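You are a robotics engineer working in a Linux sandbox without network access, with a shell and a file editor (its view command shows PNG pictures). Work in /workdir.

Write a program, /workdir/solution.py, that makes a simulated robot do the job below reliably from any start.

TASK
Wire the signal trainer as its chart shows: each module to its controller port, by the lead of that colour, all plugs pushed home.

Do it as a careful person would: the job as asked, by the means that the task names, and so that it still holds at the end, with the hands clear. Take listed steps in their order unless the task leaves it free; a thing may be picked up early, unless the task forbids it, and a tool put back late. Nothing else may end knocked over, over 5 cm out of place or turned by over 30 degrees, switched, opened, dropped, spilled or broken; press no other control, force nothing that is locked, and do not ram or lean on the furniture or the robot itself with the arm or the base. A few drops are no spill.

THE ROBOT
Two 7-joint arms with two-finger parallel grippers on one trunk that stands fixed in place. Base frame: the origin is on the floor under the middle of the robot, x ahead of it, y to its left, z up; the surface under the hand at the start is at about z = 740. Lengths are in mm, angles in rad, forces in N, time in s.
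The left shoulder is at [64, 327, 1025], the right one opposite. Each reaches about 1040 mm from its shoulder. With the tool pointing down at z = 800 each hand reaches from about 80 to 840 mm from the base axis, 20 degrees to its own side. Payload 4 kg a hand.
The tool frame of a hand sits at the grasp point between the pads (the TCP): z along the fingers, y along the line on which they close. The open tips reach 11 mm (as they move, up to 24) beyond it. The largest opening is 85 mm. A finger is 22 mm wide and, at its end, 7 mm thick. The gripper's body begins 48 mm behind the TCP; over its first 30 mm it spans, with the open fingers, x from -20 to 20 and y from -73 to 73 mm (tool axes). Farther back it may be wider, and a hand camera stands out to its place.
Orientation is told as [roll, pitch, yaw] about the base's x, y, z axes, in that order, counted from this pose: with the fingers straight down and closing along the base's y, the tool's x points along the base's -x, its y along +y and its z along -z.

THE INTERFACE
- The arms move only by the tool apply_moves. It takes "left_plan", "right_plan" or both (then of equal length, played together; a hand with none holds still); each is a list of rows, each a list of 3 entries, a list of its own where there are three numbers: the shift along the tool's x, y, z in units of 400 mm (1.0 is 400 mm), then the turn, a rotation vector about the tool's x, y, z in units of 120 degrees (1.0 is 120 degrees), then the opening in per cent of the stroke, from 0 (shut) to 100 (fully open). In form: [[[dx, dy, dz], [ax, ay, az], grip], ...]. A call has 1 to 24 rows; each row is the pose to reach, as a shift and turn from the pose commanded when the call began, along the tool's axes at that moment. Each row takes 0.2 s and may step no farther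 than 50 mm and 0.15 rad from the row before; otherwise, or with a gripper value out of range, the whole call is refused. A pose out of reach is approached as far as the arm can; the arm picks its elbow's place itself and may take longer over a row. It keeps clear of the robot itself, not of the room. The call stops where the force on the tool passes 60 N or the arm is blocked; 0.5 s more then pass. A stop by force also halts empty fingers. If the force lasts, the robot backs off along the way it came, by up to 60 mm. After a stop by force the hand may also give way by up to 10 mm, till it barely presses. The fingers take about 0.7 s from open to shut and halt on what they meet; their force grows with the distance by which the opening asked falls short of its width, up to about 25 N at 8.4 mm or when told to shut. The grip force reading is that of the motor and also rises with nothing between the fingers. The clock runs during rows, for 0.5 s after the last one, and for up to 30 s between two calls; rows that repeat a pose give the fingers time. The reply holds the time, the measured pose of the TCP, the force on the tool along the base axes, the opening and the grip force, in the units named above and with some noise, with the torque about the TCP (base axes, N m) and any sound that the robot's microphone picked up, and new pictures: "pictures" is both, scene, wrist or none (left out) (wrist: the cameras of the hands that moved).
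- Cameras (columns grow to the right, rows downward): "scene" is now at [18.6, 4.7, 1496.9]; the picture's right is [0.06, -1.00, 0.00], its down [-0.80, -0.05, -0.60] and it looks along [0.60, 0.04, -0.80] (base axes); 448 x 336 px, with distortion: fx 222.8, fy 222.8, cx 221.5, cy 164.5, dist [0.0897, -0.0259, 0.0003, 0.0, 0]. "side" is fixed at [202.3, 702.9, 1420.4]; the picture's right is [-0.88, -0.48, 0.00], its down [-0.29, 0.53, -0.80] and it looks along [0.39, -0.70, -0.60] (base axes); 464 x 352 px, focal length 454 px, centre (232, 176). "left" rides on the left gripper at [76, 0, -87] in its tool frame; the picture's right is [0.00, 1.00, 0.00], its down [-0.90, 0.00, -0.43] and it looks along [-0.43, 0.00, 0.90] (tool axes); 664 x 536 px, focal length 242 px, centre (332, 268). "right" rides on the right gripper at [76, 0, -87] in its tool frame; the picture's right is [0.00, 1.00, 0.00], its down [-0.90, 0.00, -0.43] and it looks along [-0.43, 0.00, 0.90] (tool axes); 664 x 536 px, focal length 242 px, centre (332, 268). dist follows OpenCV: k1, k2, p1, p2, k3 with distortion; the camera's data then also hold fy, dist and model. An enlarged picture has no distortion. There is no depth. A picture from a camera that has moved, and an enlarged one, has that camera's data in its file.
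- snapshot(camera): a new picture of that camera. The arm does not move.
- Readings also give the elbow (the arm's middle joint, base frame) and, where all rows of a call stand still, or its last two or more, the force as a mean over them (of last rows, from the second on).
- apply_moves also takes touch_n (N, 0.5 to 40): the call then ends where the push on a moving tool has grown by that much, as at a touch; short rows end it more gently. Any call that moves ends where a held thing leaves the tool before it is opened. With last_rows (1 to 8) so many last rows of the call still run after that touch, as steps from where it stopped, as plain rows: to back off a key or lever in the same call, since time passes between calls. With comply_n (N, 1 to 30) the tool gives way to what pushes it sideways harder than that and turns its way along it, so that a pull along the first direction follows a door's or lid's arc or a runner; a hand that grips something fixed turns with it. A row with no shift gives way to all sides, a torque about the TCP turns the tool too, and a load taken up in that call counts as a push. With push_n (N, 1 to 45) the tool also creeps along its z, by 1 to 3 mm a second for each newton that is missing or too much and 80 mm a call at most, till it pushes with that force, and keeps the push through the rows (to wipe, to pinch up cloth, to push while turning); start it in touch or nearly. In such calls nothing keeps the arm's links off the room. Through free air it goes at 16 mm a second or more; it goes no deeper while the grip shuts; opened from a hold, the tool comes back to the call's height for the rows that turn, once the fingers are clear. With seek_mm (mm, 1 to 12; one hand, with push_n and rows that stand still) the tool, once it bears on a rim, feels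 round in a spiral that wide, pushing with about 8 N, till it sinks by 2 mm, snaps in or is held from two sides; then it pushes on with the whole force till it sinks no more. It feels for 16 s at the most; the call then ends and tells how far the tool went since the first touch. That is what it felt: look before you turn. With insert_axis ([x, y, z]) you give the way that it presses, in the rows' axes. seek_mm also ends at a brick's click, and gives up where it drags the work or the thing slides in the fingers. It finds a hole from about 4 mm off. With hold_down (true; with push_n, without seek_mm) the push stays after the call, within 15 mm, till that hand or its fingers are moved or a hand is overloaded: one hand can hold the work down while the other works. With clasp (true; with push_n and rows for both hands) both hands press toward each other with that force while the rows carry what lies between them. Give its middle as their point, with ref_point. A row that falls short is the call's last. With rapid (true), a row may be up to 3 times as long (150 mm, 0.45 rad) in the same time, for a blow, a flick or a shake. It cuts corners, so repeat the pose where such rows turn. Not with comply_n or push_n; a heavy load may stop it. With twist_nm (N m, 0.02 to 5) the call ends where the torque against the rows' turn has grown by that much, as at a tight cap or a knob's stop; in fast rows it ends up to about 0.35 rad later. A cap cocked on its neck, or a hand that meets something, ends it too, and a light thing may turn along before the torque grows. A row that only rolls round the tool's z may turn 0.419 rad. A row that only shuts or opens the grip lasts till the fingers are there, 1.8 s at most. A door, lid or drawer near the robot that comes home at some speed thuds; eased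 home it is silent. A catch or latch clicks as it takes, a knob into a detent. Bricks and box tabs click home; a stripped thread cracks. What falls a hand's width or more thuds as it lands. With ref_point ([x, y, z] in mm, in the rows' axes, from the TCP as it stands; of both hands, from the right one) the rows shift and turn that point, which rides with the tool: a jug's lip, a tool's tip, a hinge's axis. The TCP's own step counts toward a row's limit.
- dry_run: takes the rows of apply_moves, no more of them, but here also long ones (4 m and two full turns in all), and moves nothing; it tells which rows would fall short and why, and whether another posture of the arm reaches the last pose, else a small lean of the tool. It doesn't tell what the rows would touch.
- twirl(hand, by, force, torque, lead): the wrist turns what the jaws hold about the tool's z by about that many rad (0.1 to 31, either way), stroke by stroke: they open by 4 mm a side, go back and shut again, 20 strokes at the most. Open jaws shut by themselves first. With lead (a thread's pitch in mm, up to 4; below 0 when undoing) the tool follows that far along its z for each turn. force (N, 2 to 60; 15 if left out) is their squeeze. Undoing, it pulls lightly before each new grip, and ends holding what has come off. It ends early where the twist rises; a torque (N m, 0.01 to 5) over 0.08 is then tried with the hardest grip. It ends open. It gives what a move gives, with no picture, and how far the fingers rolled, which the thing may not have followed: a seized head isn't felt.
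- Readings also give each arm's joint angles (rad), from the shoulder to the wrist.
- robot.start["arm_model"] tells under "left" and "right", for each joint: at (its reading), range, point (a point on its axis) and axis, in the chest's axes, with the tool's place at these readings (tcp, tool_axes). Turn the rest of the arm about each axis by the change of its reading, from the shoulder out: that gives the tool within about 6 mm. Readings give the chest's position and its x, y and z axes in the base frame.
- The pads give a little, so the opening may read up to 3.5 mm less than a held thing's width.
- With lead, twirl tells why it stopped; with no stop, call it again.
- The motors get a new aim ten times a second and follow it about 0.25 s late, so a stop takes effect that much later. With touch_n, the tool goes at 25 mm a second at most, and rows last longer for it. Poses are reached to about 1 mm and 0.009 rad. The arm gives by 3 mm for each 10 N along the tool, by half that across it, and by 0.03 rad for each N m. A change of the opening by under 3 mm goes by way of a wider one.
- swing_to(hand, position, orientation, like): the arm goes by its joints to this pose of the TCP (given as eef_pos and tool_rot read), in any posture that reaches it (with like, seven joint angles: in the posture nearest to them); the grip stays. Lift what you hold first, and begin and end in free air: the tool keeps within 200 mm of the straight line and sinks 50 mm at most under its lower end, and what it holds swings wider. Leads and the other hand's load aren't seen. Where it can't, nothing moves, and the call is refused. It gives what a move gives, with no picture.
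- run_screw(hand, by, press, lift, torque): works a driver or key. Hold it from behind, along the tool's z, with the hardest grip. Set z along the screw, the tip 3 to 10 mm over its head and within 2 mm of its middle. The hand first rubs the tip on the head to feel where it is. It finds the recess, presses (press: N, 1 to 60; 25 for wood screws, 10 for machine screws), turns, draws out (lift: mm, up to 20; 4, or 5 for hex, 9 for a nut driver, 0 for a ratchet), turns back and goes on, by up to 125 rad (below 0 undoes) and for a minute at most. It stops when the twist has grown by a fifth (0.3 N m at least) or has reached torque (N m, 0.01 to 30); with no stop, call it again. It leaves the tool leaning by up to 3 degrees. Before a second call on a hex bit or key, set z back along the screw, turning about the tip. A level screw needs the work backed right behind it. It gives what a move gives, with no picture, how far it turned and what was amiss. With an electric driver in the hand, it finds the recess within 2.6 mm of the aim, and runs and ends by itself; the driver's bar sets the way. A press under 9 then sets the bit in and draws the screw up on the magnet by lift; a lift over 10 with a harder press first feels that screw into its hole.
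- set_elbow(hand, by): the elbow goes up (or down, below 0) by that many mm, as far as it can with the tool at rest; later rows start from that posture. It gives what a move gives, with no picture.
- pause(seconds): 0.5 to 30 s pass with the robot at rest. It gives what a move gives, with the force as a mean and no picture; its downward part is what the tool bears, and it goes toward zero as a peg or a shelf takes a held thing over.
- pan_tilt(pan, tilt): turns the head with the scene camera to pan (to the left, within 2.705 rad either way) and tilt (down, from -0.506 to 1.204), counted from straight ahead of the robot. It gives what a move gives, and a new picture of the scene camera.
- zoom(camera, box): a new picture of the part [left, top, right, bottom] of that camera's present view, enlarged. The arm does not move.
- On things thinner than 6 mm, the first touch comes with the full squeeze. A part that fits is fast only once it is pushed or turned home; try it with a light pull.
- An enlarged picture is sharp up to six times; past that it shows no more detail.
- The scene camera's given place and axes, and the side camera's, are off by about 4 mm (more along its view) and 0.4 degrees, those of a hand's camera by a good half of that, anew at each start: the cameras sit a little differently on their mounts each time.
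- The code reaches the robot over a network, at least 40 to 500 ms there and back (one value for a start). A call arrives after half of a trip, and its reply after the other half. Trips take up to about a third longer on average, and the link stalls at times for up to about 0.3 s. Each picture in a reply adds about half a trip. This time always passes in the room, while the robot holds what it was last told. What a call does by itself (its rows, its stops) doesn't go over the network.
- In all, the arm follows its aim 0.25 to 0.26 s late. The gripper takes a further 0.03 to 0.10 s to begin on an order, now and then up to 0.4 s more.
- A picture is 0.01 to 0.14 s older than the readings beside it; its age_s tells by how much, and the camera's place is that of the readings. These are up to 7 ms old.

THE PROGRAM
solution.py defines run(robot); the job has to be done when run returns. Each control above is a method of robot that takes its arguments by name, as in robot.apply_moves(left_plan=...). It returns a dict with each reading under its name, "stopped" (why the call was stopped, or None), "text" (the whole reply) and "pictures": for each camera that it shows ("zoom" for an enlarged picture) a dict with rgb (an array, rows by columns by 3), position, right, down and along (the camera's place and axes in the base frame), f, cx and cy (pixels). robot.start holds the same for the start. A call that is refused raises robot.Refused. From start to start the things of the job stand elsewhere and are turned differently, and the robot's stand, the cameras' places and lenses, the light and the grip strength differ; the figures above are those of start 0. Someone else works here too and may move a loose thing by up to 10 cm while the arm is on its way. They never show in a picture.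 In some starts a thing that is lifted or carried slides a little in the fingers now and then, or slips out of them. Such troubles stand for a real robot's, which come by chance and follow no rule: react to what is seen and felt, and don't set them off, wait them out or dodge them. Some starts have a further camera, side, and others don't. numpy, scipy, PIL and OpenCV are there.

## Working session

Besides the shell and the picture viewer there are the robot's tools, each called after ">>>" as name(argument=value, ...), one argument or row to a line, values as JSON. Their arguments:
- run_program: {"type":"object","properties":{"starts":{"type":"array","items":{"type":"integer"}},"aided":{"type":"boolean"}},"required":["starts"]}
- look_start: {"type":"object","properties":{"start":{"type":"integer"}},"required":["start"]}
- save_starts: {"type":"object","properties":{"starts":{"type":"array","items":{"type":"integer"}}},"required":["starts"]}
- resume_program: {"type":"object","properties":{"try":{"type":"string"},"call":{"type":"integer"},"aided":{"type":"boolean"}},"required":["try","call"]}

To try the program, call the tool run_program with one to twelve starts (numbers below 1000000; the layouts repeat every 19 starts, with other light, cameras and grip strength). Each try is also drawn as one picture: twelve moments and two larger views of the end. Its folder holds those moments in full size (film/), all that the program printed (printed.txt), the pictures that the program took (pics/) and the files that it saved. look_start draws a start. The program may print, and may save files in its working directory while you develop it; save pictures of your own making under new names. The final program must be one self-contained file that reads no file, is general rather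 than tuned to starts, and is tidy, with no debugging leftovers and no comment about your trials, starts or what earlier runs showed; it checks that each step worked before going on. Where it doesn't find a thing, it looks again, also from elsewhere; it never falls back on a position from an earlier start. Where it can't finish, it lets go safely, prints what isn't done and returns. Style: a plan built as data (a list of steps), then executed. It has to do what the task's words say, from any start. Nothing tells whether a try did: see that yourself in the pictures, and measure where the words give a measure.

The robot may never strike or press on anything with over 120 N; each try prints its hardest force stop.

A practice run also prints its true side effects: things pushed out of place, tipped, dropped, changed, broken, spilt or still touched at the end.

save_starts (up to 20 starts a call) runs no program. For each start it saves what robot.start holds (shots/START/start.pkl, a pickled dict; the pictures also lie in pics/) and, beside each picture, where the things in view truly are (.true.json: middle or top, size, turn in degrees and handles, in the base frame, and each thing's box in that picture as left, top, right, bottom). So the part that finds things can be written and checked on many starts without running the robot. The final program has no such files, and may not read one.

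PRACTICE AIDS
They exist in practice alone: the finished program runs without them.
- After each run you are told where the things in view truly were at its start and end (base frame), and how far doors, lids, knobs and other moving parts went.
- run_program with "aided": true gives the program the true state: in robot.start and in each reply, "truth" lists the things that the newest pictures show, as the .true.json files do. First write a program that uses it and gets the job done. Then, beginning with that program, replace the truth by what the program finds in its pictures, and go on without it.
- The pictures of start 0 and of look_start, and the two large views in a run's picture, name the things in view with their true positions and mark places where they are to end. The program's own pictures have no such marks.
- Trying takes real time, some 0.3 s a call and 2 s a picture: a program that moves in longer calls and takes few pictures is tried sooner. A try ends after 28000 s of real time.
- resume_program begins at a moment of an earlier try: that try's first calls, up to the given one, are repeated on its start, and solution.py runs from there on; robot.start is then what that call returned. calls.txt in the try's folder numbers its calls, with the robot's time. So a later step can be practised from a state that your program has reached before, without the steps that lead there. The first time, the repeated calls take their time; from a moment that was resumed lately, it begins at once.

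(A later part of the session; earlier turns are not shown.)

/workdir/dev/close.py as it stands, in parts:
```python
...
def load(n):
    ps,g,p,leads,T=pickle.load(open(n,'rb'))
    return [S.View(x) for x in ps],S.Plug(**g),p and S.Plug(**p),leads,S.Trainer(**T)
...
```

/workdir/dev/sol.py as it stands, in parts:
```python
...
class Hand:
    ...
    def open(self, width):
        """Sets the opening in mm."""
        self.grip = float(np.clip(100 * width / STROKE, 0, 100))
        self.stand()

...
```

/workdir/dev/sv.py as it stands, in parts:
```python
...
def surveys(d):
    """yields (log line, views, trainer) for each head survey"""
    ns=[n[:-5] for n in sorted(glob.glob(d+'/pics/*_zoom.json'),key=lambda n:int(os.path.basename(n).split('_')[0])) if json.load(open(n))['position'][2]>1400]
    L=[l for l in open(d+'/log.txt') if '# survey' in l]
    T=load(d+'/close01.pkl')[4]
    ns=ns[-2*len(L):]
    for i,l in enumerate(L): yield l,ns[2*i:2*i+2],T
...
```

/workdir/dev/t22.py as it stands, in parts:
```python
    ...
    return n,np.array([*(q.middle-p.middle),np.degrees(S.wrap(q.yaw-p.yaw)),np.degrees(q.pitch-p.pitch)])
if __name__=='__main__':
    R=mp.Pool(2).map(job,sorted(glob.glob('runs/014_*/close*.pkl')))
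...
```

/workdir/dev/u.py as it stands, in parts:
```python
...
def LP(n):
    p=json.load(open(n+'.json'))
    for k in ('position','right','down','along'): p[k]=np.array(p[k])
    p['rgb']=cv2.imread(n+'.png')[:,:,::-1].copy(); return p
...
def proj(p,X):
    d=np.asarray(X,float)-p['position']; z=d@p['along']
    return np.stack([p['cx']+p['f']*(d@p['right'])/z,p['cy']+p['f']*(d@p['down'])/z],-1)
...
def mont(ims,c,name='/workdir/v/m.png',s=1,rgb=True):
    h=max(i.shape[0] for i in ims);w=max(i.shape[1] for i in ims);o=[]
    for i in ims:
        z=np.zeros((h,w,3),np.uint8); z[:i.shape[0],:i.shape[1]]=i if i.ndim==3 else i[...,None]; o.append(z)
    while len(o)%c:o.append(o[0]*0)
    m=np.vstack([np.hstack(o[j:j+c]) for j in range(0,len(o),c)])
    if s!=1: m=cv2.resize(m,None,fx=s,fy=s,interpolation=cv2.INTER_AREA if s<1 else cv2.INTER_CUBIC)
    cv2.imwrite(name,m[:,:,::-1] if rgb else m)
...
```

View /workdir/v/m.png

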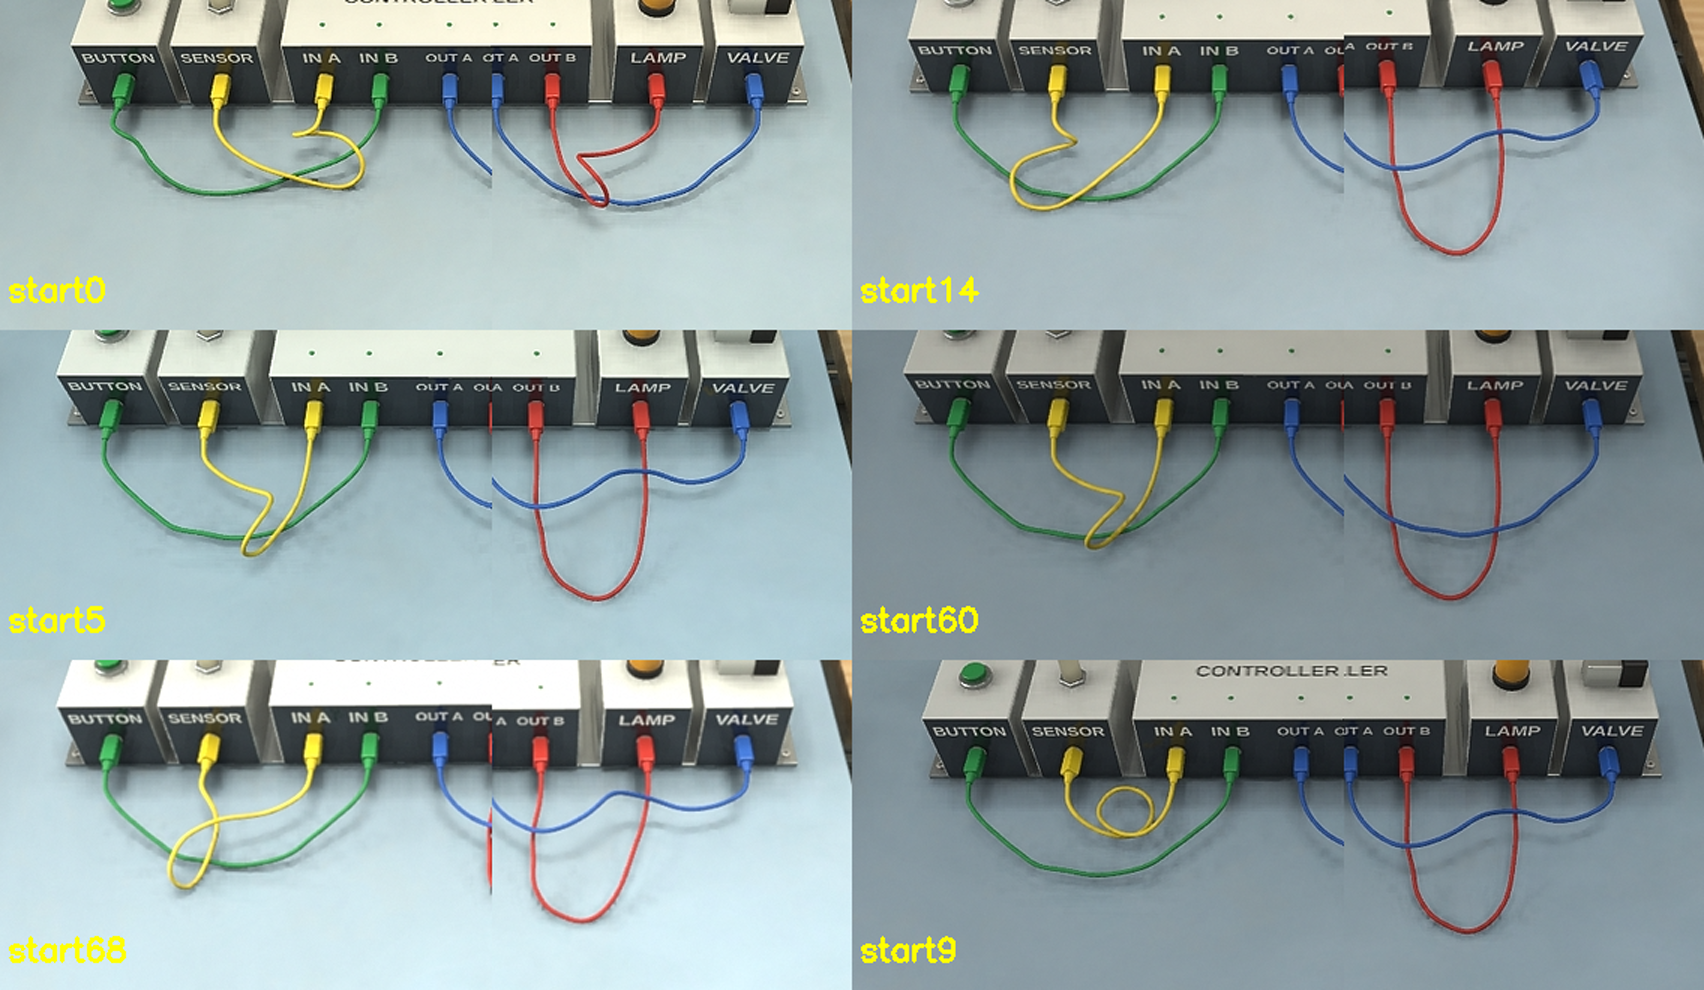

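```bash
cd /workdir && ./py dev/release.py solution.py && cp solution.py dev/rel020.py && diff dev/rel018.py solution.py
```

```text
unused run
unused connect
unused check
1467 lines
569,570c569,570
<     def lying_on(self, colour):
<         """The leads that touch this one, if they cut it into pieces."""
---
>     def is_cut(self, colour):
>         """Whether the lead is seen in pieces."""
572c572,582
<         return self.touching(colour) if (np.bincount(labels.ravel())[1:] > 150).sum() > 1 else set()
---
>         return (np.bincount(labels.ravel())[1:] > 150).sum() > 1
> 
>     def lies_under(self, colour, other):
>         return other in self.touching(colour) and self.is_cut(colour) and not self.is_cut(other)
> 
>     def turning(self, plug, start, outward):
>         """By how much the lead turns on its way from start, which it leaves at that bearing, to the loose plug."""
>         chord = plug.at(BOOT_END) - start
>         cable = self.points[self.covers[plug.colour]] - start
>         bulge = 0.8 * np.sign(np.cross(cable, chord)[:, 2].sum())     # tells which way round a hairpin goes
>         return wrap(bearing(chord) - outward) + wrap(plug.yaw - bearing(chord) - bulge) + bulge
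1072a1083,1091
>     def turn_to_go(self, plug, target, survey):
>         """How far the plug has to be turned to face the trainer.  A lead's second plug has to go the way round
>         that leaves a plain bow: the other way draws a loop into the cable."""
>         trainer = self.trainer
>         if target.mate not in self.seated:
>             return wrap(trainer.yaw - plug.yaw)
>         socket, mate = trainer.offset(target.socket), trainer.offset(target.mate)
>         return np.pi * np.sign(mate - socket) - survey.turning(plug, trainer.at(45, mate), trainer.yaw + np.pi)
> 
1074c1093,1094
<         """Where to take the tool to lay the plug on a clear spot from which it can be plugged in, or None."""
---
>         """Where to take the tool to lay the plug on a clear spot from which it can be plugged in, or None.
>         A plug that has to be turned by more than a hand can do is brought part of the way."""
1078c1098,1101
<         for before, left, yaw in itertools.product(range(90, 250, 25), range(-325, 330, 25), (0, 0.5, -0.5, 1.0, -1.0)):
---
>         to_go = self.turn_to_go(plug, target, survey)
>         final = [yaw for yaw in (0, 0.5, -0.5, 1.0, -1.0) if abs(to_go + yaw) < 2.9]
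>         yaws = final or [np.sign(to_go) * part - to_go for part in (2.85, 2.4, 1.9)]
>         for before, left, yaw in itertools.product(range(90, 250, 25), range(-325, 330, 25), yaws):
1084,1088c1107,1109
<                 aside = left - mate
<                 span = np.hypot(aside, before - 50)
<                 natural = np.sign(aside) * span / 190
<                 cost += 12 * abs(yaw - natural) + 25 * (aside * (socket - mate) < 0) + 100 * (abs(aside) < 60)
<                 if span > 240:
---
>                 side, span = np.sign(socket - mate), np.hypot(left - mate, before - 50)
>                 cost += 12 * abs(yaw - side * span / 190)
>                 if span > 240 or side * (left - mate) < 60:
1095,1097c1116,1118
<             yaws = [wrap(bearing(p.axes[:, 1]) - np.pi / 2 - hand.side * 1.1) for p in (tool, pose)]
<             if (abs(yaws[1] - yaws[0]) < 3.0 and self.has_room(pose, 30) and hand.reaches(pose)
<                     and self.plugging_grasp(spot, target.socket, {})):
---
>             wrist = [wrap(bearing(p.axes[:, 1]) - np.pi / 2 - hand.side * 1.1) for p in (tool, pose)]
>             if (abs(wrist[1] - wrist[0]) < 3.0 and self.has_room(pose, 30) and hand.reaches(pose)
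>                     and (not final or self.plugging_grasp(spot, target.socket, {}))):
1114c1135
<         """A cost, and where the tool lets the dangling plug down: over a clear spot, best between the sockets."""
---
>         """A cost, and where the tool lets the dangling plug down: over a clear spot toward its own socket."""
1118c1139
<         for before, aside in itertools.product((115, 140, 165, 190), (-190, -160, -130, 90, 130, 160, 190, 220)):
---
>         for before, aside in itertools.product((115, 140, 165, 190), (90, 130, 160, 190, 220)):
1122,1123c1143
<             cost = 0.1 * np.hypot(before - 160, abs(aside) - 160)
<             cost += 25 * (aside < 0) + 10 * (aside == 90) + 10 * (before < 140)
---
>             cost = 0.1 * np.hypot(before - 160, aside - 160) + 10 * (aside == 90) + 10 * (before < 140)
1167c1187
<         """Carries what the hand holds to the pose, or as near as it reaches, and stops where the lead is caught."""
---
>         """Carries what the hand holds to the pose, or as near as it reaches.  Goes back if the lead is caught."""
1169,1171c1189,1197
<         if np.linalg.norm(hand.force) > SNAG:
<             raise Trouble("the lead is caught")
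<         hand.reach(hand.nearest(goal), 15, within=80, touch_n=SNAG)
---
>         start = hand.pose
>         try:
>             if np.linalg.norm(hand.force) > SNAG:
>                 raise Trouble("the lead is caught")
>             hand.reach(hand.nearest(goal), 15, within=80, touch_n=SNAG)
>         except Trouble:
>             if hand.go(start, 15, touch_n=SNAG) and np.linalg.norm(hand.force) < SNAG:    # stopped by the slackening
>                 hand.go(start, 15, touch_n=SNAG)
>             raise
1333c1359,1360
<             grasp = plug and self.plugging_grasp(plug, target.socket, leads)
---
>             direct = plug and abs(self.turn_to_go(plug, target, survey)) <= np.pi
>             grasp = direct and self.plugging_grasp(plug, target.socket, leads)
1403c1430,1431
<         on_top = [step for step in waiting if not survey.lying_on(step.colour) & {other.colour for other in waiting}]
---
>         on_top = [step for step in waiting
>                   if not any(survey.lies_under(step.colour, other.colour) for other in waiting)]
```

>>> run_program(
  starts=[79,87,88,89,90,91,92,93,94,95,96,97],
)

```text
start 79: the program ran to its end; ended at 917 s after 450 calls; force stops 0; side effects: none; picture: runs/020_start79/film.png
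truly, at the start (base frame, mm): blue lead middle [320.0, 304.0, 743.0]; blue plug middle [395.0, 383.0, 746.0], turned -68.0 degrees; blue plug middle [430.0, 300.0, 746.0], turned -68.0 degrees; green lead middle [303.0, 184.0, 743.0]; green plug middle [412.0, 189.0, 746.0], turned -112.0 degrees; green plug middle [379.0, 105.0, 746.0], turned -112.0 degrees; red lead middle [269.0, -95.0, 744.0]; red plug middle [329.0, -3.0, 746.0], turned -55.0 degrees; red plug middle [379.0, -77.0, 747.0], turned -58.0 degrees; yellow lead middle [362.0, -102.0, 743.0]; yellow plug middle [463.0, -58.0, 746.0], turned -91.0 degrees; yellow plug middle [462.0, -148.0, 746.0], turned -89.0 degrees; folded orange t-shirt middle [424.0, 678.0, 769.0], turned -89.0 degrees; folded orange t-shirt middle [431.0, 681.0, 749.0], turned -91.0 degrees
truly, at the end (base frame, mm): blue lead middle [410.0, -79.0, 772.0]; blue plug middle [488.0, 38.0, 785.0], turned -89.0 degrees; blue plug middle [488.0, -200.0, 785.0], turned -90.0 degrees; green lead middle [412.0, 221.0, 765.0]; green plug middle [488.0, 340.0, 785.0], turned -90.0 degrees; green plug middle [488.0, 102.0, 785.0], turned -91.0 degrees; red lead middle [391.0, -63.0, 763.0]; red plug middle [488.0, -14.0, 785.0], turned -90.0 degrees; red plug middle [488.0, -110.0, 785.0], turned -90.0 degrees; yellow lead middle [392.0, 196.0, 770.0]; yellow plug middle [488.0, 154.0, 784.0], turned 92.0 degrees; yellow plug middle [488.0, 250.0, 785.0], turned -90.0 degrees; folded orange t-shirt middle [424.0, 678.0, 769.0], turned -89.0 degrees; turret middle [500.0, -600.0, 775.0], turned -90.0 degrees; folded orange t-shirt middle [431.0, 681.0, 749.0], turned -91.0 degrees; elbow housing middle [600.0, -597.0, 785.0],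 turned -90.0 degrees
all leads are connected and all plugs are home

start 87: the program ran to its end; ended at 1017 s after 429 calls; force stops 0; side effects: none; picture: runs/020_start87/film.png
truly, at the start (base frame, mm): blue lead middle [476.0, 288.0, 743.0]; blue plug middle [559.0, 359.0, 746.0], turned -74.0 degrees; blue plug middle [584.0, 272.0, 746.0], turned -74.0 degrees; green lead middle [490.0, 102.0, 743.0]; green plug middle [586.0, 154.0, 746.0], turned -86.0 degrees; green plug middle [593.0, 64.0, 746.0], turned -86.0 degrees; red lead middle [491.0, -75.0, 743.0]; red plug middle [578.0, -15.0, 746.0], turned -74.0 degrees; red plug middle [602.0, -102.0, 746.0], turned -74.0 degrees; yellow lead middle [380.0, -155.0, 743.0]; yellow plug middle [485.0, -122.0, 746.0], turned -97.0 degrees; yellow plug middle [474.0, -212.0, 746.0], turned -97.0 degrees; folded orange t-shirt middle [573.0, 678.0, 769.0], turned -89.0 degrees; folded orange t-shirt middle [580.0, 681.0, 749.0], turned -91.0 degrees
truly, at the end (base frame, mm): blue lead middle [559.0, -79.0, 773.0]; blue plug middle [638.0, 38.0, 785.0], turned -89.0 degrees; blue plug middle [638.0, -200.0, 785.0], turned -90.0 degrees; green lead middle [561.0, 221.0, 767.0]; green plug middle [638.0, 340.0, 785.0], turned -90.0 degrees; green plug middle [638.0, 102.0, 785.0], turned -91.0 degrees; red lead middle [542.0, -52.0, 763.0]; red plug middle [638.0, -14.0, 785.0], turned -90.0 degrees; red plug middle [638.0, -110.0, 785.0], turned -90.0 degrees; yellow lead middle [541.0, 203.0, 763.0]; yellow plug middle [638.0, 250.0, 785.0], turned -90.0 degrees; yellow plug middle [638.0, 154.0, 785.0], turned -90.0 degrees; folded orange t-shirt middle [573.0, 678.0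, 769.0], turned -89.0 degrees; folded orange t-shirt middle [580.0, 681.0, 749.0], turned -91.0 degrees; turret middle [650.0, -600.0, 775.0], turned -90.0 degrees
all leads are connected and all plugs are home

start 88: the program ran to its end; ended at 863 s after 428 calls; force stops 0; side effects: none; picture: runs/020_start88/film.png
truly, at the start (base frame, mm): blue lead middle [314.0, 435.0, 743.0]; blue plug middle [423.0, 445.0, 746.0], turned -109.0 degrees; blue plug middle [394.0, 360.0, 746.0], turned -109.0 degrees; green lead middle [314.0, 187.0, 743.0]; green plug middle [416.0, 227.0, 746.0], turned -93.0 degrees; green plug middle [412.0, 137.0, 746.0], turned -93.0 degrees; red lead middle [291.0, -34.0, 743.0]; red plug middle [365.0, 40.0, 746.0], turned -64.0 degrees; red plug middle [405.0, -40.0, 746.0], turned -64.0 degrees; yellow lead middle [250.0, -169.0, 743.0]; yellow plug middle [312.0, -79.0, 746.0], turned -59.0 degrees; yellow plug middle [359.0, -156.0, 746.0], turned -59.0 degrees; folded orange t-shirt middle [424.0, 728.0, 769.0], turned -89.0 degrees; folded orange t-shirt middle [431.0, 731.0, 749.0], turned -91.0 degrees
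truly, at the end (base frame, mm): blue lead middle [410.0, -29.0, 772.0]; blue plug middle [488.0, 88.0, 785.0], turned -90.0 degrees; blue plug middle [488.0, -150.0, 785.0], turned -91.0 degrees; green lead middle [411.0, 271.0, 766.0]; green plug middle [488.0, 390.0, 785.0], turned -90.0 degrees; green plug middle [488.0, 152.0, 785.0], turned -91.0 degrees; red lead middle [392.0, -2.0, 763.0]; red plug middle [488.0, 36.0, 785.0], turned -90.0 degrees; red plug middle [488.0, -60.0, 785.0], turned -90.0 degrees; yellow lead middle [391.0, 253.0, 763.0]; yellow plug middle [488.0, 300.0, 785.0], turned -90.0 degrees; yellow plug middle [488.0, 204.0, 785.0], turned -90.0 degrees; turret middle [500.0, -550.0, 775.0], turned -90.0 degrees; folded orange t-shirt middle [424.0, 728.0, 769.0], turned -89.0 degrees; dial ring middle [500.0, -650.0, 745.0], turned -90.0 degrees; elbow housing middle [600.0, -547.0, 785.0], turned -90.0 degrees
all leads are connected and all plugs are home

start 89: the program ran to its end; ended at 1048 s after 462 calls; force stops 0; side effects: none; picture: runs/020_start89/film.png
truly, at the start (base frame, mm): blue lead middle [437.0, 273.0, 743.0]; blue plug middle [516.0, 349.0, 746.0], turned -70.0 degrees; blue plug middle [546.0, 265.0, 746.0], turned -70.0 degrees; green lead middle [376.0, 31.0, 743.0]; green plug middle [473.0, 81.0, 746.0], turned -87.0 degrees; green plug middle [478.0, -9.0, 746.0], turned -87.0 degrees; red lead middle [339.0, -4.0, 744.0]; red plug middle [441.0, 38.0, 746.0], turned -92.0 degrees; red plug middle [438.0, -52.0, 746.0], turned -92.0 degrees; yellow lead middle [407.0, -99.0, 743.0]; yellow plug middle [519.0, -115.0, 746.0], turned -126.0 degrees; yellow plug middle [466.0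, -188.0, 746.0], turned -126.0 degrees
truly, at the end (base frame, mm): blue lead middle [510.0, -80.0, 773.0]; blue plug middle [588.0, 38.0, 785.0], turned -90.0 degrees; blue plug middle [588.0, -200.0, 785.0], turned -90.0 degrees; green lead middle [512.0, 222.0, 763.0]; green plug middle [588.0, 340.0, 785.0], turned -89.0 degrees; green plug middle [588.0, 102.0, 785.0], turned -90.0 degrees; red lead middle [491.0, -62.0, 763.0]; red plug middle [588.0, -14.0, 785.0], turned -90.0 degrees; red plug middle [588.0, -110.0, 785.0], turned -90.0 degrees; yellow lead middle [493.0, 202.0, 772.0]; yellow plug middle [588.0, 154.0, 785.0], turned 91.0 degrees; yellow plug middle [588.0, 250.0, 785.0], turned -90.0 degrees; folded orange t-shirt middle [523.0, 678.0, 769.0], turned -89.0 degrees; folded orange t-shirt middle [530.0, 681.0, 749.0], turned -91.0 degrees; turret middle [600.0, -600.0, 775.0], turned -90.0 degrees; dial ring middle [600.0, -700.0, 745.0], turned -90.0 degrees
trouble, connect the red lead at LAMP and OUT B: the lead has slipped out of the fingers
all leads are connected and all plugs are home

start 90: the program ran to its end; ended at 857 s after 430 calls; force stops 0; side effects: none; picture: runs/020_start90/film.png
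truly, at the start (base frame, mm): blue lead middle [387.0, 283.0, 743.0]; blue plug middle [493.0, 311.0, 746.0], turned -100.0 degrees; blue plug middle [478.0, 222.0, 746.0], turned -100.0 degrees; green lead middle [370.0, 55.0, 743.0]; green plug middle [479.0, 65.0, 746.0], turned -109.0 degrees; green plug middle [451.0, -20.0, 746.0], turned -109.0 degrees; red lead middle [330.0, -101.0, 743.0]; red plug middle [440.0, -97.0, 746.0], turned -112.0 degrees; red plug middle [406.0, -181.0, 746.0], turned -112.0 degrees; yellow lead middle [394.0, -310.0, 743.0]; yellow plug middle [481.0, -243.0, 746.0], turned -77.0 degrees; yellow plug middle [502.0, -331.0, 746.0], turned -77.0 degrees
truly, at the end (base frame, mm): blue lead middle [459.0, -180.0, 773.0]; blue plug middle [537.0, -62.0, 785.0], turned -90.0 degrees; blue plug middle [538.0, -300.0, 785.0], turned -90.0 degrees; green lead middle [461.0, 121.0, 766.0]; green plug middle [538.0, 240.0, 785.0], turned -90.0 degrees; green plug middle [538.0, 2.0, 785.0], turned -91.0 degrees; red lead middle [441.0, -162.0, 763.0]; red plug middle [538.0, -114.0, 785.0], turned -90.0 degrees; red plug middle [538.0, -210.0, 785.0], turned -90.0 degrees; yellow lead middle [442.0, 103.0, 763.0]; yellow plug middle [538.0, 150.0, 785.0], turned -90.0 degrees; yellow plug middle [538.0, 54.0, 785.0], turned -90.0 degrees; folded orange t-shirt middle [474.0, 578.0, 769.0], turned -89.0 degrees; folded orange t-shirt middle [481.0, 581.0, 749.0], turned -91.0 degrees; turret middle [550.0, -700.0, 775.0], turned -90.0 degrees; elbow housing middle [650.0, -697.0, 785.0], turned -90.0 degrees
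all leads are connected and all plugs are home

start 91: the program ran to its end; ended at 1114 s after 449 calls; force stops 0; side effects: none; picture: runs/020_start91/film.png
truly, at the start (base frame, mm): blue lead middle [315.0, 277.0, 743.0]; blue plug middle [394.0, 353.0, 746.0], turned -70.0 degrees; blue plug middle [425.0, 269.0, 746.0], turned -70.0 degrees; green lead middle [357.0, 51.0, 743.0]; green plug middle [419.0, 142.0, 746.0], turned -58.0 degrees; green plug middle [466.0, 65.0, 746.0], turned -58.0 degrees; red lead middle [384.0, -68.0, 743.0]; red plug middle [481.0, -27.0, 746.0], turned -86.0 degrees; red plug middle [487.0, -117.0, 746.0], turned -86.0 degrees; yellow lead middle [229.0, -91.0, 741.0]; yellow plug middle [335.0, -62.0, 747.0], turned -99.0 degrees; yellow plug middle [321.0, -152.0, 746.0], turned -99.0 degrees
truly, at the end (base frame, mm): blue lead middle [462.0, -135.0, 781.0]; blue plug middle [538.0, -250.0, 785.0], turned 90.0 degrees; blue plug middle [538.0, -12.0, 785.0], turned -90.0 degrees; green lead middle [462.0, 172.0, 764.0]; green plug middle [538.0, 290.0, 785.0], turned -90.0 degrees; green plug middle [538.0, 52.0, 785.0], turned -90.0 degrees; red lead middle [441.0, -102.0, 766.0]; red plug middle [538.0, -64.0, 785.0], turned -90.0 degrees; red plug middle [538.0, -160.0, 785.0], turned -90.0 degrees; yellow lead middle [443.0, 147.0, 772.0]; yellow plug middle [538.0, 104.0, 784.0], turned 94.0 degrees; yellow plug middle [538.0, 200.0, 785.0], turned -89.0 degrees; folded orange t-shirt middle [473.0, 628.0, 769.0], turned -89.0 degrees; folded orange t-shirt middle [480.0, 631.0, 749.0], turned -91.0 degrees; turret middle [550.0, -650.0, 775.0], turned -90.0 degrees; elbow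 housing middle [650.0, -647.0, 785.0], turned -90.0 degrees
all leads are connected and all plugs are home

start 92: the program ran to its end; ended at 1058 s after 469 calls; force stops 0; side effects: none; picture: runs/020_start92/film.png
truly, at the start (base frame, mm): blue lead middle [374.0, 189.0, 743.0]; blue plug middle [462.0, 255.0, 746.0], turned -78.0 degrees; blue plug middle [482.0, 167.0, 746.0], turned -78.0 degrees; green lead middle [383.0, 46.0, 743.0]; green plug middle [473.0, 108.0, 746.0], turned -80.0 degrees; green plug middle [489.0, 20.0, 746.0], turned -80.0 degrees; red lead middle [306.0, 73.0, 744.0]; red plug middle [414.0, 45.0, 747.0], turned -127.0 degrees; red plug middle [356.0, -23.0, 746.0], turned -128.0 degrees; yellow lead middle [360.0, -288.0, 743.0]; yellow plug middle [452.0, -229.0, 746.0], turned -81.0 degrees; yellow plug middle [466.0, -318.0, 746.0], turned -82.0 degrees
truly, at the end (base frame, mm): blue lead middle [458.0, -180.0, 784.0]; blue plug middle [538.0, -62.0, 785.0], turned -90.0 degrees; blue plug middle [538.0, -300.0, 785.0], turned -90.0 degrees; green lead middle [461.0, 121.0, 766.0]; green plug middle [538.0, 240.0, 785.0], turned -90.0 degrees; green plug middle [538.0, 2.0, 785.0], turned -91.0 degrees; red lead middle [445.0, -158.0, 771.0]; red plug middle [538.0, -210.0, 785.0], turned -90.0 degrees; red plug middle [538.0, -114.0, 785.0], turned 107.0 degrees; yellow lead middle [441.0, 102.0, 763.0]; yellow plug middle [538.0, 150.0, 785.0], turned -90.0 degrees; yellow plug middle [538.0, 54.0, 785.0], turned -90.0 degrees; folded orange t-shirt middle [474.0, 578.0, 769.0], turned -89.0 degrees; folded orange t-shirt middle [481.0, 581.0, 749.0], turned -91.0 degrees; turret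 middle [550.0, -700.0, 775.0], turned -90.0 degrees; elbow housing middle [650.0, -697.0, 785.0], turned -90.0 degrees
all leads are connected and all plugs are home

start 93: the program ran to its end; ended at 1213 s after 476 calls; force stops 0; side effects: none; picture: runs/020_start93/film.png
truly, at the start (base frame, mm): blue lead middle [258.0, 114.0, 743.0]; blue plug middle [364.0, 141.0, 746.0], turned -100.0 degrees; blue plug middle [349.0, 52.0, 746.0], turned -100.0 degrees; green lead middle [241.0, -19.0, 743.0]; green plug middle [351.0, -14.0, 746.0], turned -112.0 degrees; green plug middle [318.0, -97.0, 746.0], turned -112.0 degrees; red lead middle [324.0, -63.0, 744.0]; red plug middle [437.0, -69.0, 746.0], turned -122.0 degrees; red plug middle [389.0, -146.0, 746.0], turned -122.0 degrees; yellow lead middle [337.0, -263.0, 743.0]; yellow plug middle [445.0, -243.0, 746.0], turned -104.0 degrees; yellow plug middle [424.0, -330.0, 746.0], turned -104.0 degrees
truly, at the end (base frame, mm): blue lead middle [413.0, -183.0, 778.0]; blue plug middle [488.0, -300.0, 785.0], turned 90.0 degrees; blue plug middle [488.0, -62.0, 785.0], turned -90.0 degrees; green lead middle [412.0, 125.0, 782.0]; green plug middle [488.0, 2.0, 785.0], turned -90.0 degrees; green plug middle [488.0, 240.0, 785.0], turned 89.0 degrees; red lead middle [392.0, -170.0, 764.0]; red plug middle [488.0, -114.0, 785.0], turned -90.0 degrees; red plug middle [488.0, -210.0, 785.0], turned -90.0 degrees; yellow lead middle [391.0, 102.0, 763.0]; yellow plug middle [488.0, 150.0, 785.0], turned -90.0 degrees; yellow plug middle [488.0, 54.0, 785.0], turned -90.0 degrees; folded orange t-shirt middle [423.0, 578.0, 769.0], turned -89.0 degrees; folded orange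 t-shirt middle [430.0, 581.0, 749.0], turned -91.0 degrees; turret middle [500.0, -700.0, 775.0], turned -90.0 degrees; elbow housing middle [600.0, -697.0, 785.0], turned -90.0 degrees
trouble, connect the blue lead at VALVE and OUT A: the plug sits badly in the fingers
all leads are connected and all plugs are home

start 94: the program ran to its end; ended at 908 s after 430 calls; force stops 0; side effects: none; picture: runs/020_start94/film.png
truly, at the start (base frame, mm): blue lead middle [392.0, 197.0, 743.0]; blue plug middle [492.0, 242.0, 746.0], turned -90.0 degrees; blue plug middle [493.0, 152.0, 746.0], turned -90.0 degrees; green lead middle [304.0, 52.0, 743.0]; green plug middle [414.0, 58.0, 746.0], turned -111.0 degrees; green plug middle [382.0, -26.0, 746.0], turned -111.0 degrees; red lead middle [327.0, -170.0, 743.0]; red plug middle [388.0, -78.0, 746.0], turned -57.0 degrees; red plug middle [434.0, -151.0, 746.0], turned -57.0 degrees; yellow lead middle [366.0, -272.0, 743.0]; yellow plug middle [465.0, -235.0, 746.0], turned -95.0 degrees; yellow plug middle [467.0, -320.0, 746.0], turned -94.0 degrees
truly, at the end (base frame, mm): blue lead middle [460.0, -181.0, 772.0]; blue plug middle [538.0, -62.0, 785.0], turned -90.0 degrees; blue plug middle [538.0, -300.0, 785.0], turned -90.0 degrees; green lead middle [461.0, 121.0, 767.0]; green plug middle [538.0, 240.0, 785.0], turned -89.0 degrees; green plug middle [538.0, 2.0, 785.0], turned -90.0 degrees; red lead middle [441.0, -162.0, 763.0]; red plug middle [538.0, -114.0, 785.0], turned -90.0 degrees; red plug middle [538.0, -210.0, 785.0], turned -90.0 degrees; yellow lead middle [441.0, 102.0, 763.0]; yellow plug middle [538.0, 150.0, 785.0], turned -90.0 degrees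; yellow plug middle [538.0, 54.0, 785.0], turned -90.0 degrees; folded orange t-shirt middle [473.0, 578.0, 769.0], turned -89.0 degrees; folded orange t-shirt middle [480.0, 581.0, 749.0], turned -91.0 degrees; turret middle [550.0, -700.0, 775.0], turned -90.0 degrees; elbow housing middle [650.0, -697.0, 785.0], turned -90.0 degrees
all leads are connected and all plugs are home

start 95: the program ran to its end; ended at 1044 s after 477 calls; force stops 0; side effects: none; picture: runs/020_start95/film.png
truly, at the start (base frame, mm): blue lead middle [419.0, 191.0, 743.0]; blue plug middle [511.0, 250.0, 746.0], turned -81.0 degrees; blue plug middle [525.0, 161.0, 746.0], turned -81.0 degrees; green lead middle [470.0, 5.0, 746.0]; green plug middle [535.0, 78.0, 747.0], turned -76.0 degrees; green plug middle [592.0, -2.0, 746.0], turned -74.0 degrees; red lead middle [464.0, 7.0, 743.0]; red plug middle [569.0, 41.0, 746.0], turned -97.0 degrees; red plug middle [558.0, -48.0, 746.0], turned -96.0 degrees; yellow lead middle [454.0, -195.0, 743.0]; yellow plug middle [545.0, -134.0, 746.0], turned -81.0 degrees; yellow plug middle [560.0, -223.0, 746.0], turned -81.0 degrees
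truly, at the end (base frame, mm): blue lead middle [563.0, -86.0, 772.0]; blue plug middle [638.0, -200.0, 785.0], turned 92.0 degrees; blue plug middle [638.0, 38.0, 785.0], turned -89.0 degrees; green lead middle [564.0, 225.0, 778.0]; green plug middle [638.0, 102.0, 785.0], turned -91.0 degrees; green plug middle [638.0, 340.0, 785.0], turned 90.0 degrees; red lead middle [541.0, -60.0, 765.0]; red plug middle [638.0, -14.0, 785.0], turned -90.0 degrees; red plug middle [638.0, -110.0, 785.0], turned -90.0 degrees; yellow lead middle [545.0, 198.0, 772.0]; yellow plug middle [638.0, 154.0, 785.0], turned -168.0 degrees; yellow plug middle [638.0, 250.0, 785.0], turned -90.0 degrees; folded orange t-shirt middle [574.0, 678.0, 769.0], turned -89.0 degrees; folded orange t-shirt middle [581.0, 681.0, 749.0], turned -91.0 degrees; turret middle [650.0, -600.0, 775.0], turned -90.0 degrees
all leads are connected and all plugs are home

start 96: the program ran to its end; ended at 935 s after 456 calls; force stops 0; side effects: none; picture: runs/020_start96/film.png
truly, at the start (base frame, mm): blue lead middle [291.0, 358.0, 743.0]; blue plug middle [400.0, 356.0, 746.0], turned -115.0 degrees; blue plug middle [362.0, 275.0, 746.0], turned -115.0 degrees; green lead middle [266.0, 144.0, 743.0]; green plug middle [365.0, 192.0, 746.0], turned -88.0 degrees; green plug middle [368.0, 102.0, 746.0], turned -88.0 degrees; red lead middle [352.0, -5.0, 743.0]; red plug middle [453.0, 37.0, 746.0], turned -92.0 degrees; red plug middle [451.0, -53.0, 746.0], turned -92.0 degrees; yellow lead middle [335.0, -97.0, 743.0]; yellow plug middle [445.0, -104.0, 746.0], turned -117.0 degrees; yellow plug middle [403.0, -184.0, 746.0], turned -117.0 degrees
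truly, at the end (base frame, mm): blue lead middle [412.0, -85.0, 782.0]; blue plug middle [488.0, -200.0, 785.0], turned 91.0 degrees; blue plug middle [488.0, 38.0, 785.0], turned -90.0 degrees; green lead middle [412.0, 221.0, 765.0]; green plug middle [488.0, 340.0, 785.0], turned -90.0 degrees; green plug middle [488.0, 102.0, 785.0], turned -90.0 degrees; red lead middle [391.0, -62.0, 764.0]; red plug middle [488.0, -14.0, 785.0], turned -90.0 degrees; red plug middle [488.0, -110.0, 785.0], turned -90.0 degrees; yellow lead middle [392.0, 195.0, 771.0]; yellow plug middle [488.0, 154.0, 784.0], turned 91.0 degrees; yellow plug middle [488.0, 250.0, 785.0], turned -90.0 degrees; folded orange t-shirt middle [424.0, 678.0, 769.0], turned -89.0 degrees; turret middle [500.0, -600.0, 775.0], turned -90.0 degrees; folded orange t-shirt middle [431.0, 681.0, 749.0], turned -91.0 degrees; elbow housing middle [600.0, -597.0, 785.0], turned -90.0 degrees
all leads are connected and all plugs are home

start 97: the program ran to its end; ended at 1066 s after 486 calls; force stops 0; side effects: none; picture: runs/020_start97/film.png
truly, at the start (base frame, mm): blue lead middle [371.0, 79.0, 744.0]; blue plug middle [479.0, 99.0, 746.0], turned -103.0 degrees; blue plug middle [457.0, 11.0, 746.0], turned -103.0 degrees; green lead middle [306.0, 17.0, 743.0]; green plug middle [411.0, 48.0, 746.0], turned -98.0 degrees; green plug middle [399.0, -41.0, 746.0], turned -98.0 degrees; red lead middle [371.0, -204.0, 743.0]; red plug middle [450.0, -128.0, 746.0], turned -70.0 degrees; red plug middle [481.0, -213.0, 746.0], turned -71.0 degrees; yellow lead middle [304.0, -174.0, 745.0]; yellow plug middle [411.0, -186.0, 747.0], turned -120.0 degrees; yellow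 plug middle [375.0, -256.0, 749.0], turned -115.0 degrees; turret middle [550.0, -750.0, 775.0], turned -90.0 degrees; elbow housing middle [650.0, -747.0, 785.0], turned -90.0 degrees
truly, at the end (base frame, mm): blue lead middle [462.0, -227.0, 784.0]; blue plug middle [538.0, -350.0, 785.0], turned -90.0 degrees; blue plug middle [538.0, -112.0, 785.0], turned 90.0 degrees; green lead middle [458.0, 70.0, 784.0]; green plug middle [538.0, 190.0, 785.0], turned -90.0 degrees; green plug middle [538.0, -48.0, 785.0], turned -90.0 degrees; red lead middle [441.0, -212.0, 765.0]; red plug middle [538.0, -164.0, 785.0], turned -90.0 degrees; red plug middle [538.0, -260.0, 785.0], turned -90.0 degrees; yellow lead middle [443.0, 60.0, 771.0]; yellow plug middle [538.0, 4.0, 785.0], turned -90.0 degrees; yellow plug middle [538.0, 100.0, 785.0], turned 89.0 degrees; folded orange t-shirt middle [474.0, 528.0, 769.0], turned -89.0 degrees; folded orange t-shirt middle [481.0, 531.0, 749.0], turned -91.0 degrees; turret middle [550.0, -750.0, 775.0], turned -90.0 degrees
all leads are connected and all plugs are home
```

```bash
cd /workdir && cat > dev/ends.py <<'E'
from u import *
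import sys
def heads(d): return [n[:-5] for n in sorted(glob.glob(d+'/pics/*_zoom.json'),key=lambda n:int(os.path.basename(n).split('_')[0])) if json.load(open(n))['position'][2]>1400]
if __name__=='__main__':
    ims=[]
    for d in sorted(glob.glob('runs/%s*'%sys.argv[1])):
        a,b=heads(d)[-2:]
        im=np.hstack([LP(b)['rgb'][:200,130:],LP(a)['rgb'][:200,95:330]]); cv2.putText(im,d[9:],(5,190),0,0.7,(255,255,0),2); ims.append(im)
    mont(ims,3,s=1.1)
E
./py dev/ends.py 020; ./py - <<'E'
from ends import *
ims=[]
for d,r in (('runs/020_start89',slice(1,7)),('runs/020_start93',slice(1,13))):
    ns=heads(d)[6:]
    for a,b in list(zip(ns[::2],ns[1::2]))[r]:
        im=np.hstack([LP(b)['rgb'][:300,90:],LP(a)['rgb'][:300,95:360]]); cv2.putText(im,d[9:]+' '+os.path.basename(a)[:3],(5,290),0,0.7,(255,255,0),2); ims.append(im)
mont(ims,3,s=0.85,name='/workdir/v/m2.png')
E
```

```text
(no output)
```

View /workdir/v/m.png

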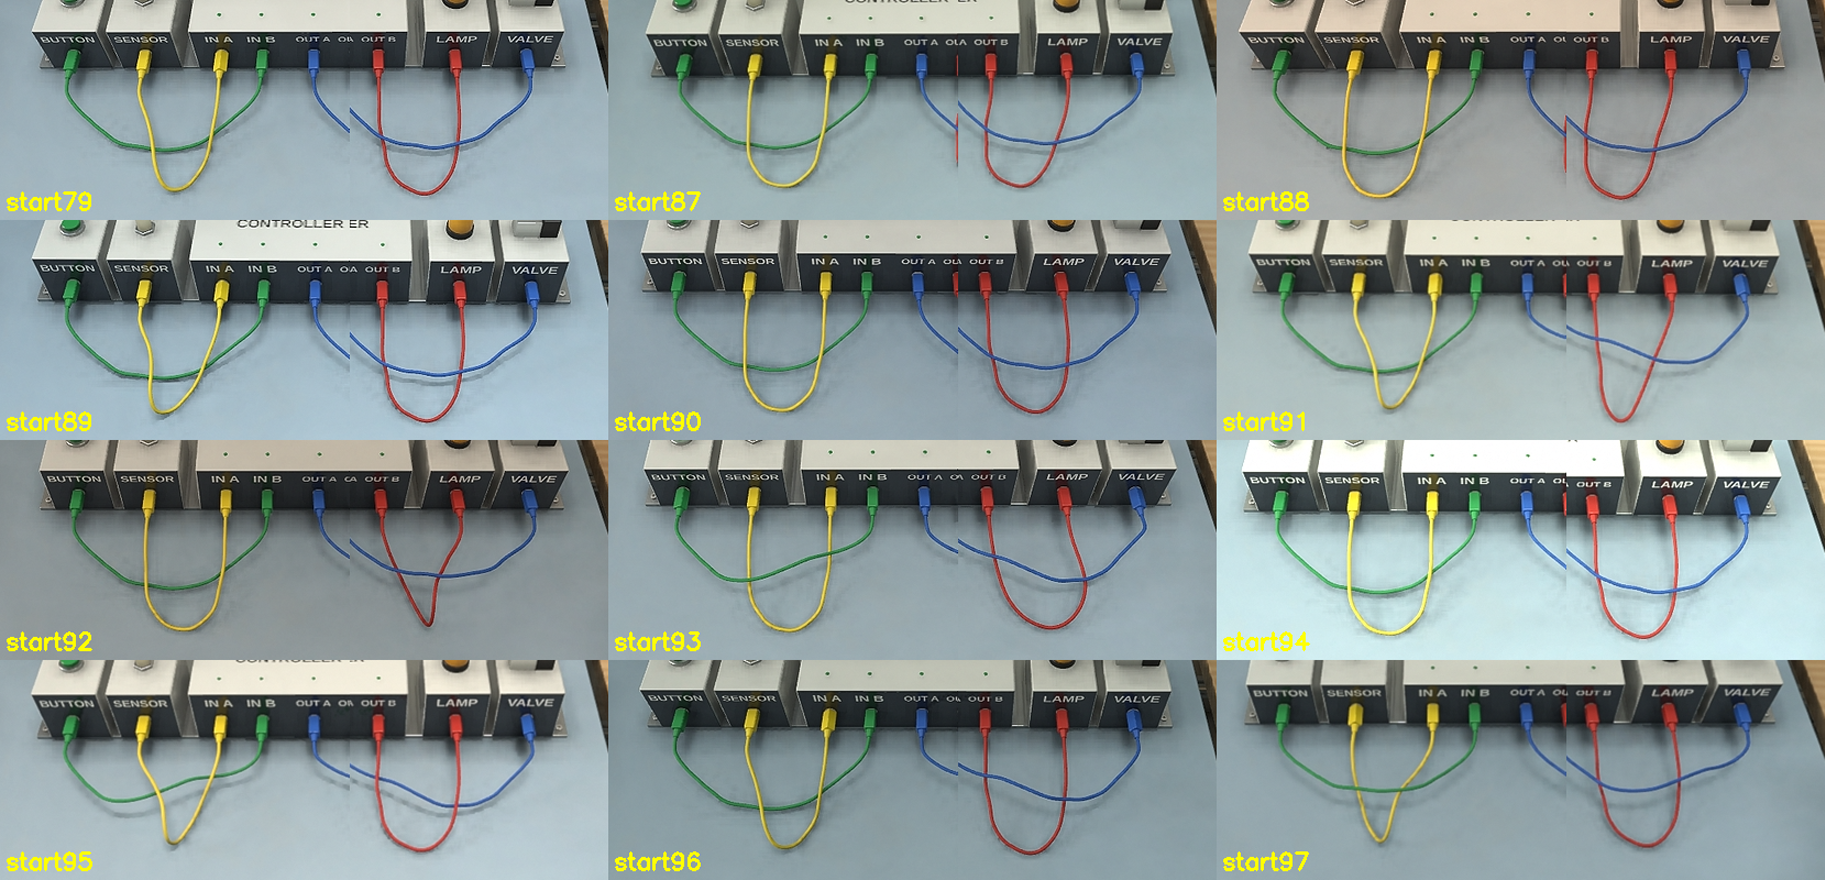

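View /workdir/v/m2.png

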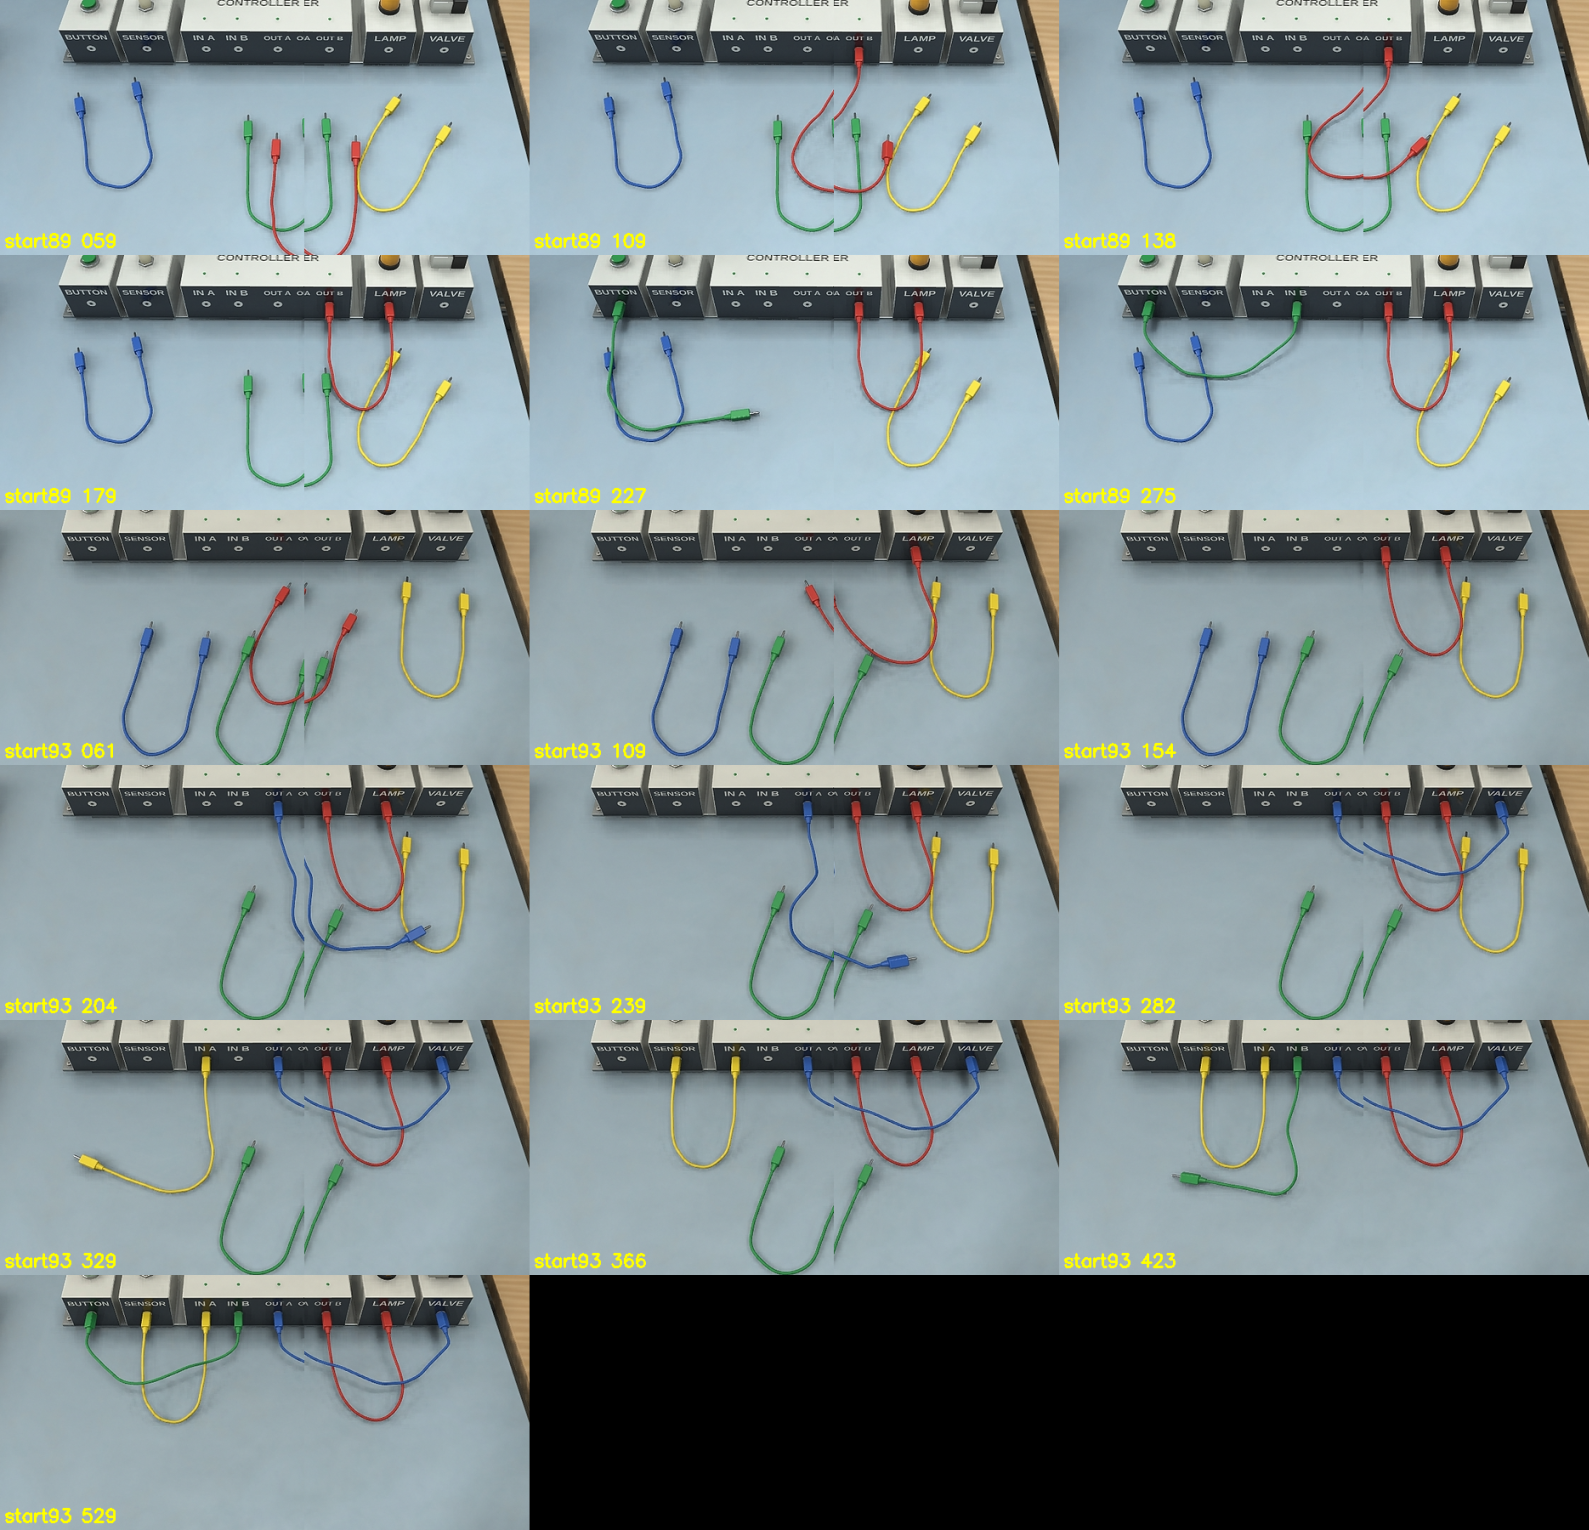

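```bash
cd /workdir && ./py - <<'E'
from u import *
import sol as S
ims=[]
for d,pts in (('runs/020_start90',[(538,-62,785),(538,-300,785)]),('runs/020_start94',[(538,-62,785)])):
    ns=[n[:-5] for n in sorted(glob.glob(d+'/pics/*_zoom.json'),key=lambda n:int(os.path.basename(n).split('_')[0])) if json.load(open(n))['position'][2]<1400][-24:]
    for X in pts:
        for n in ns:
            p=LP(n); u,v=proj(p,X); h,w=p['rgb'].shape[:2]
            if abs(u-w/2)<25 and abs(v-h/2)<25:
                im=cv2.resize(p['rgb'][int(v)-70:int(v)+90,int(u)-80:int(u)+80],None,fx=2.5,fy=2.5,interpolation=cv2.INTER_CUBIC); cv2.putText(im,d[9:]+' '+str(X[1]),(5,20),0,0.6,(255,255,0),2); ims.append(im)
mont(ims,3)
E
grep -h "# check" runs/019*/log.txt runs/016*/log.txt | sed 's/.*\[ *\([-0-9.e]*\).*/\1/' | sort -g | awk '{a[NR]=$1} END{print NR, a[1],a[2],a[3],a[int(NR/2)],a[NR-1],a[NR]}'
```

```text
144 -0.8 -0.76 -0.74 0.11 1.23 1.84
```

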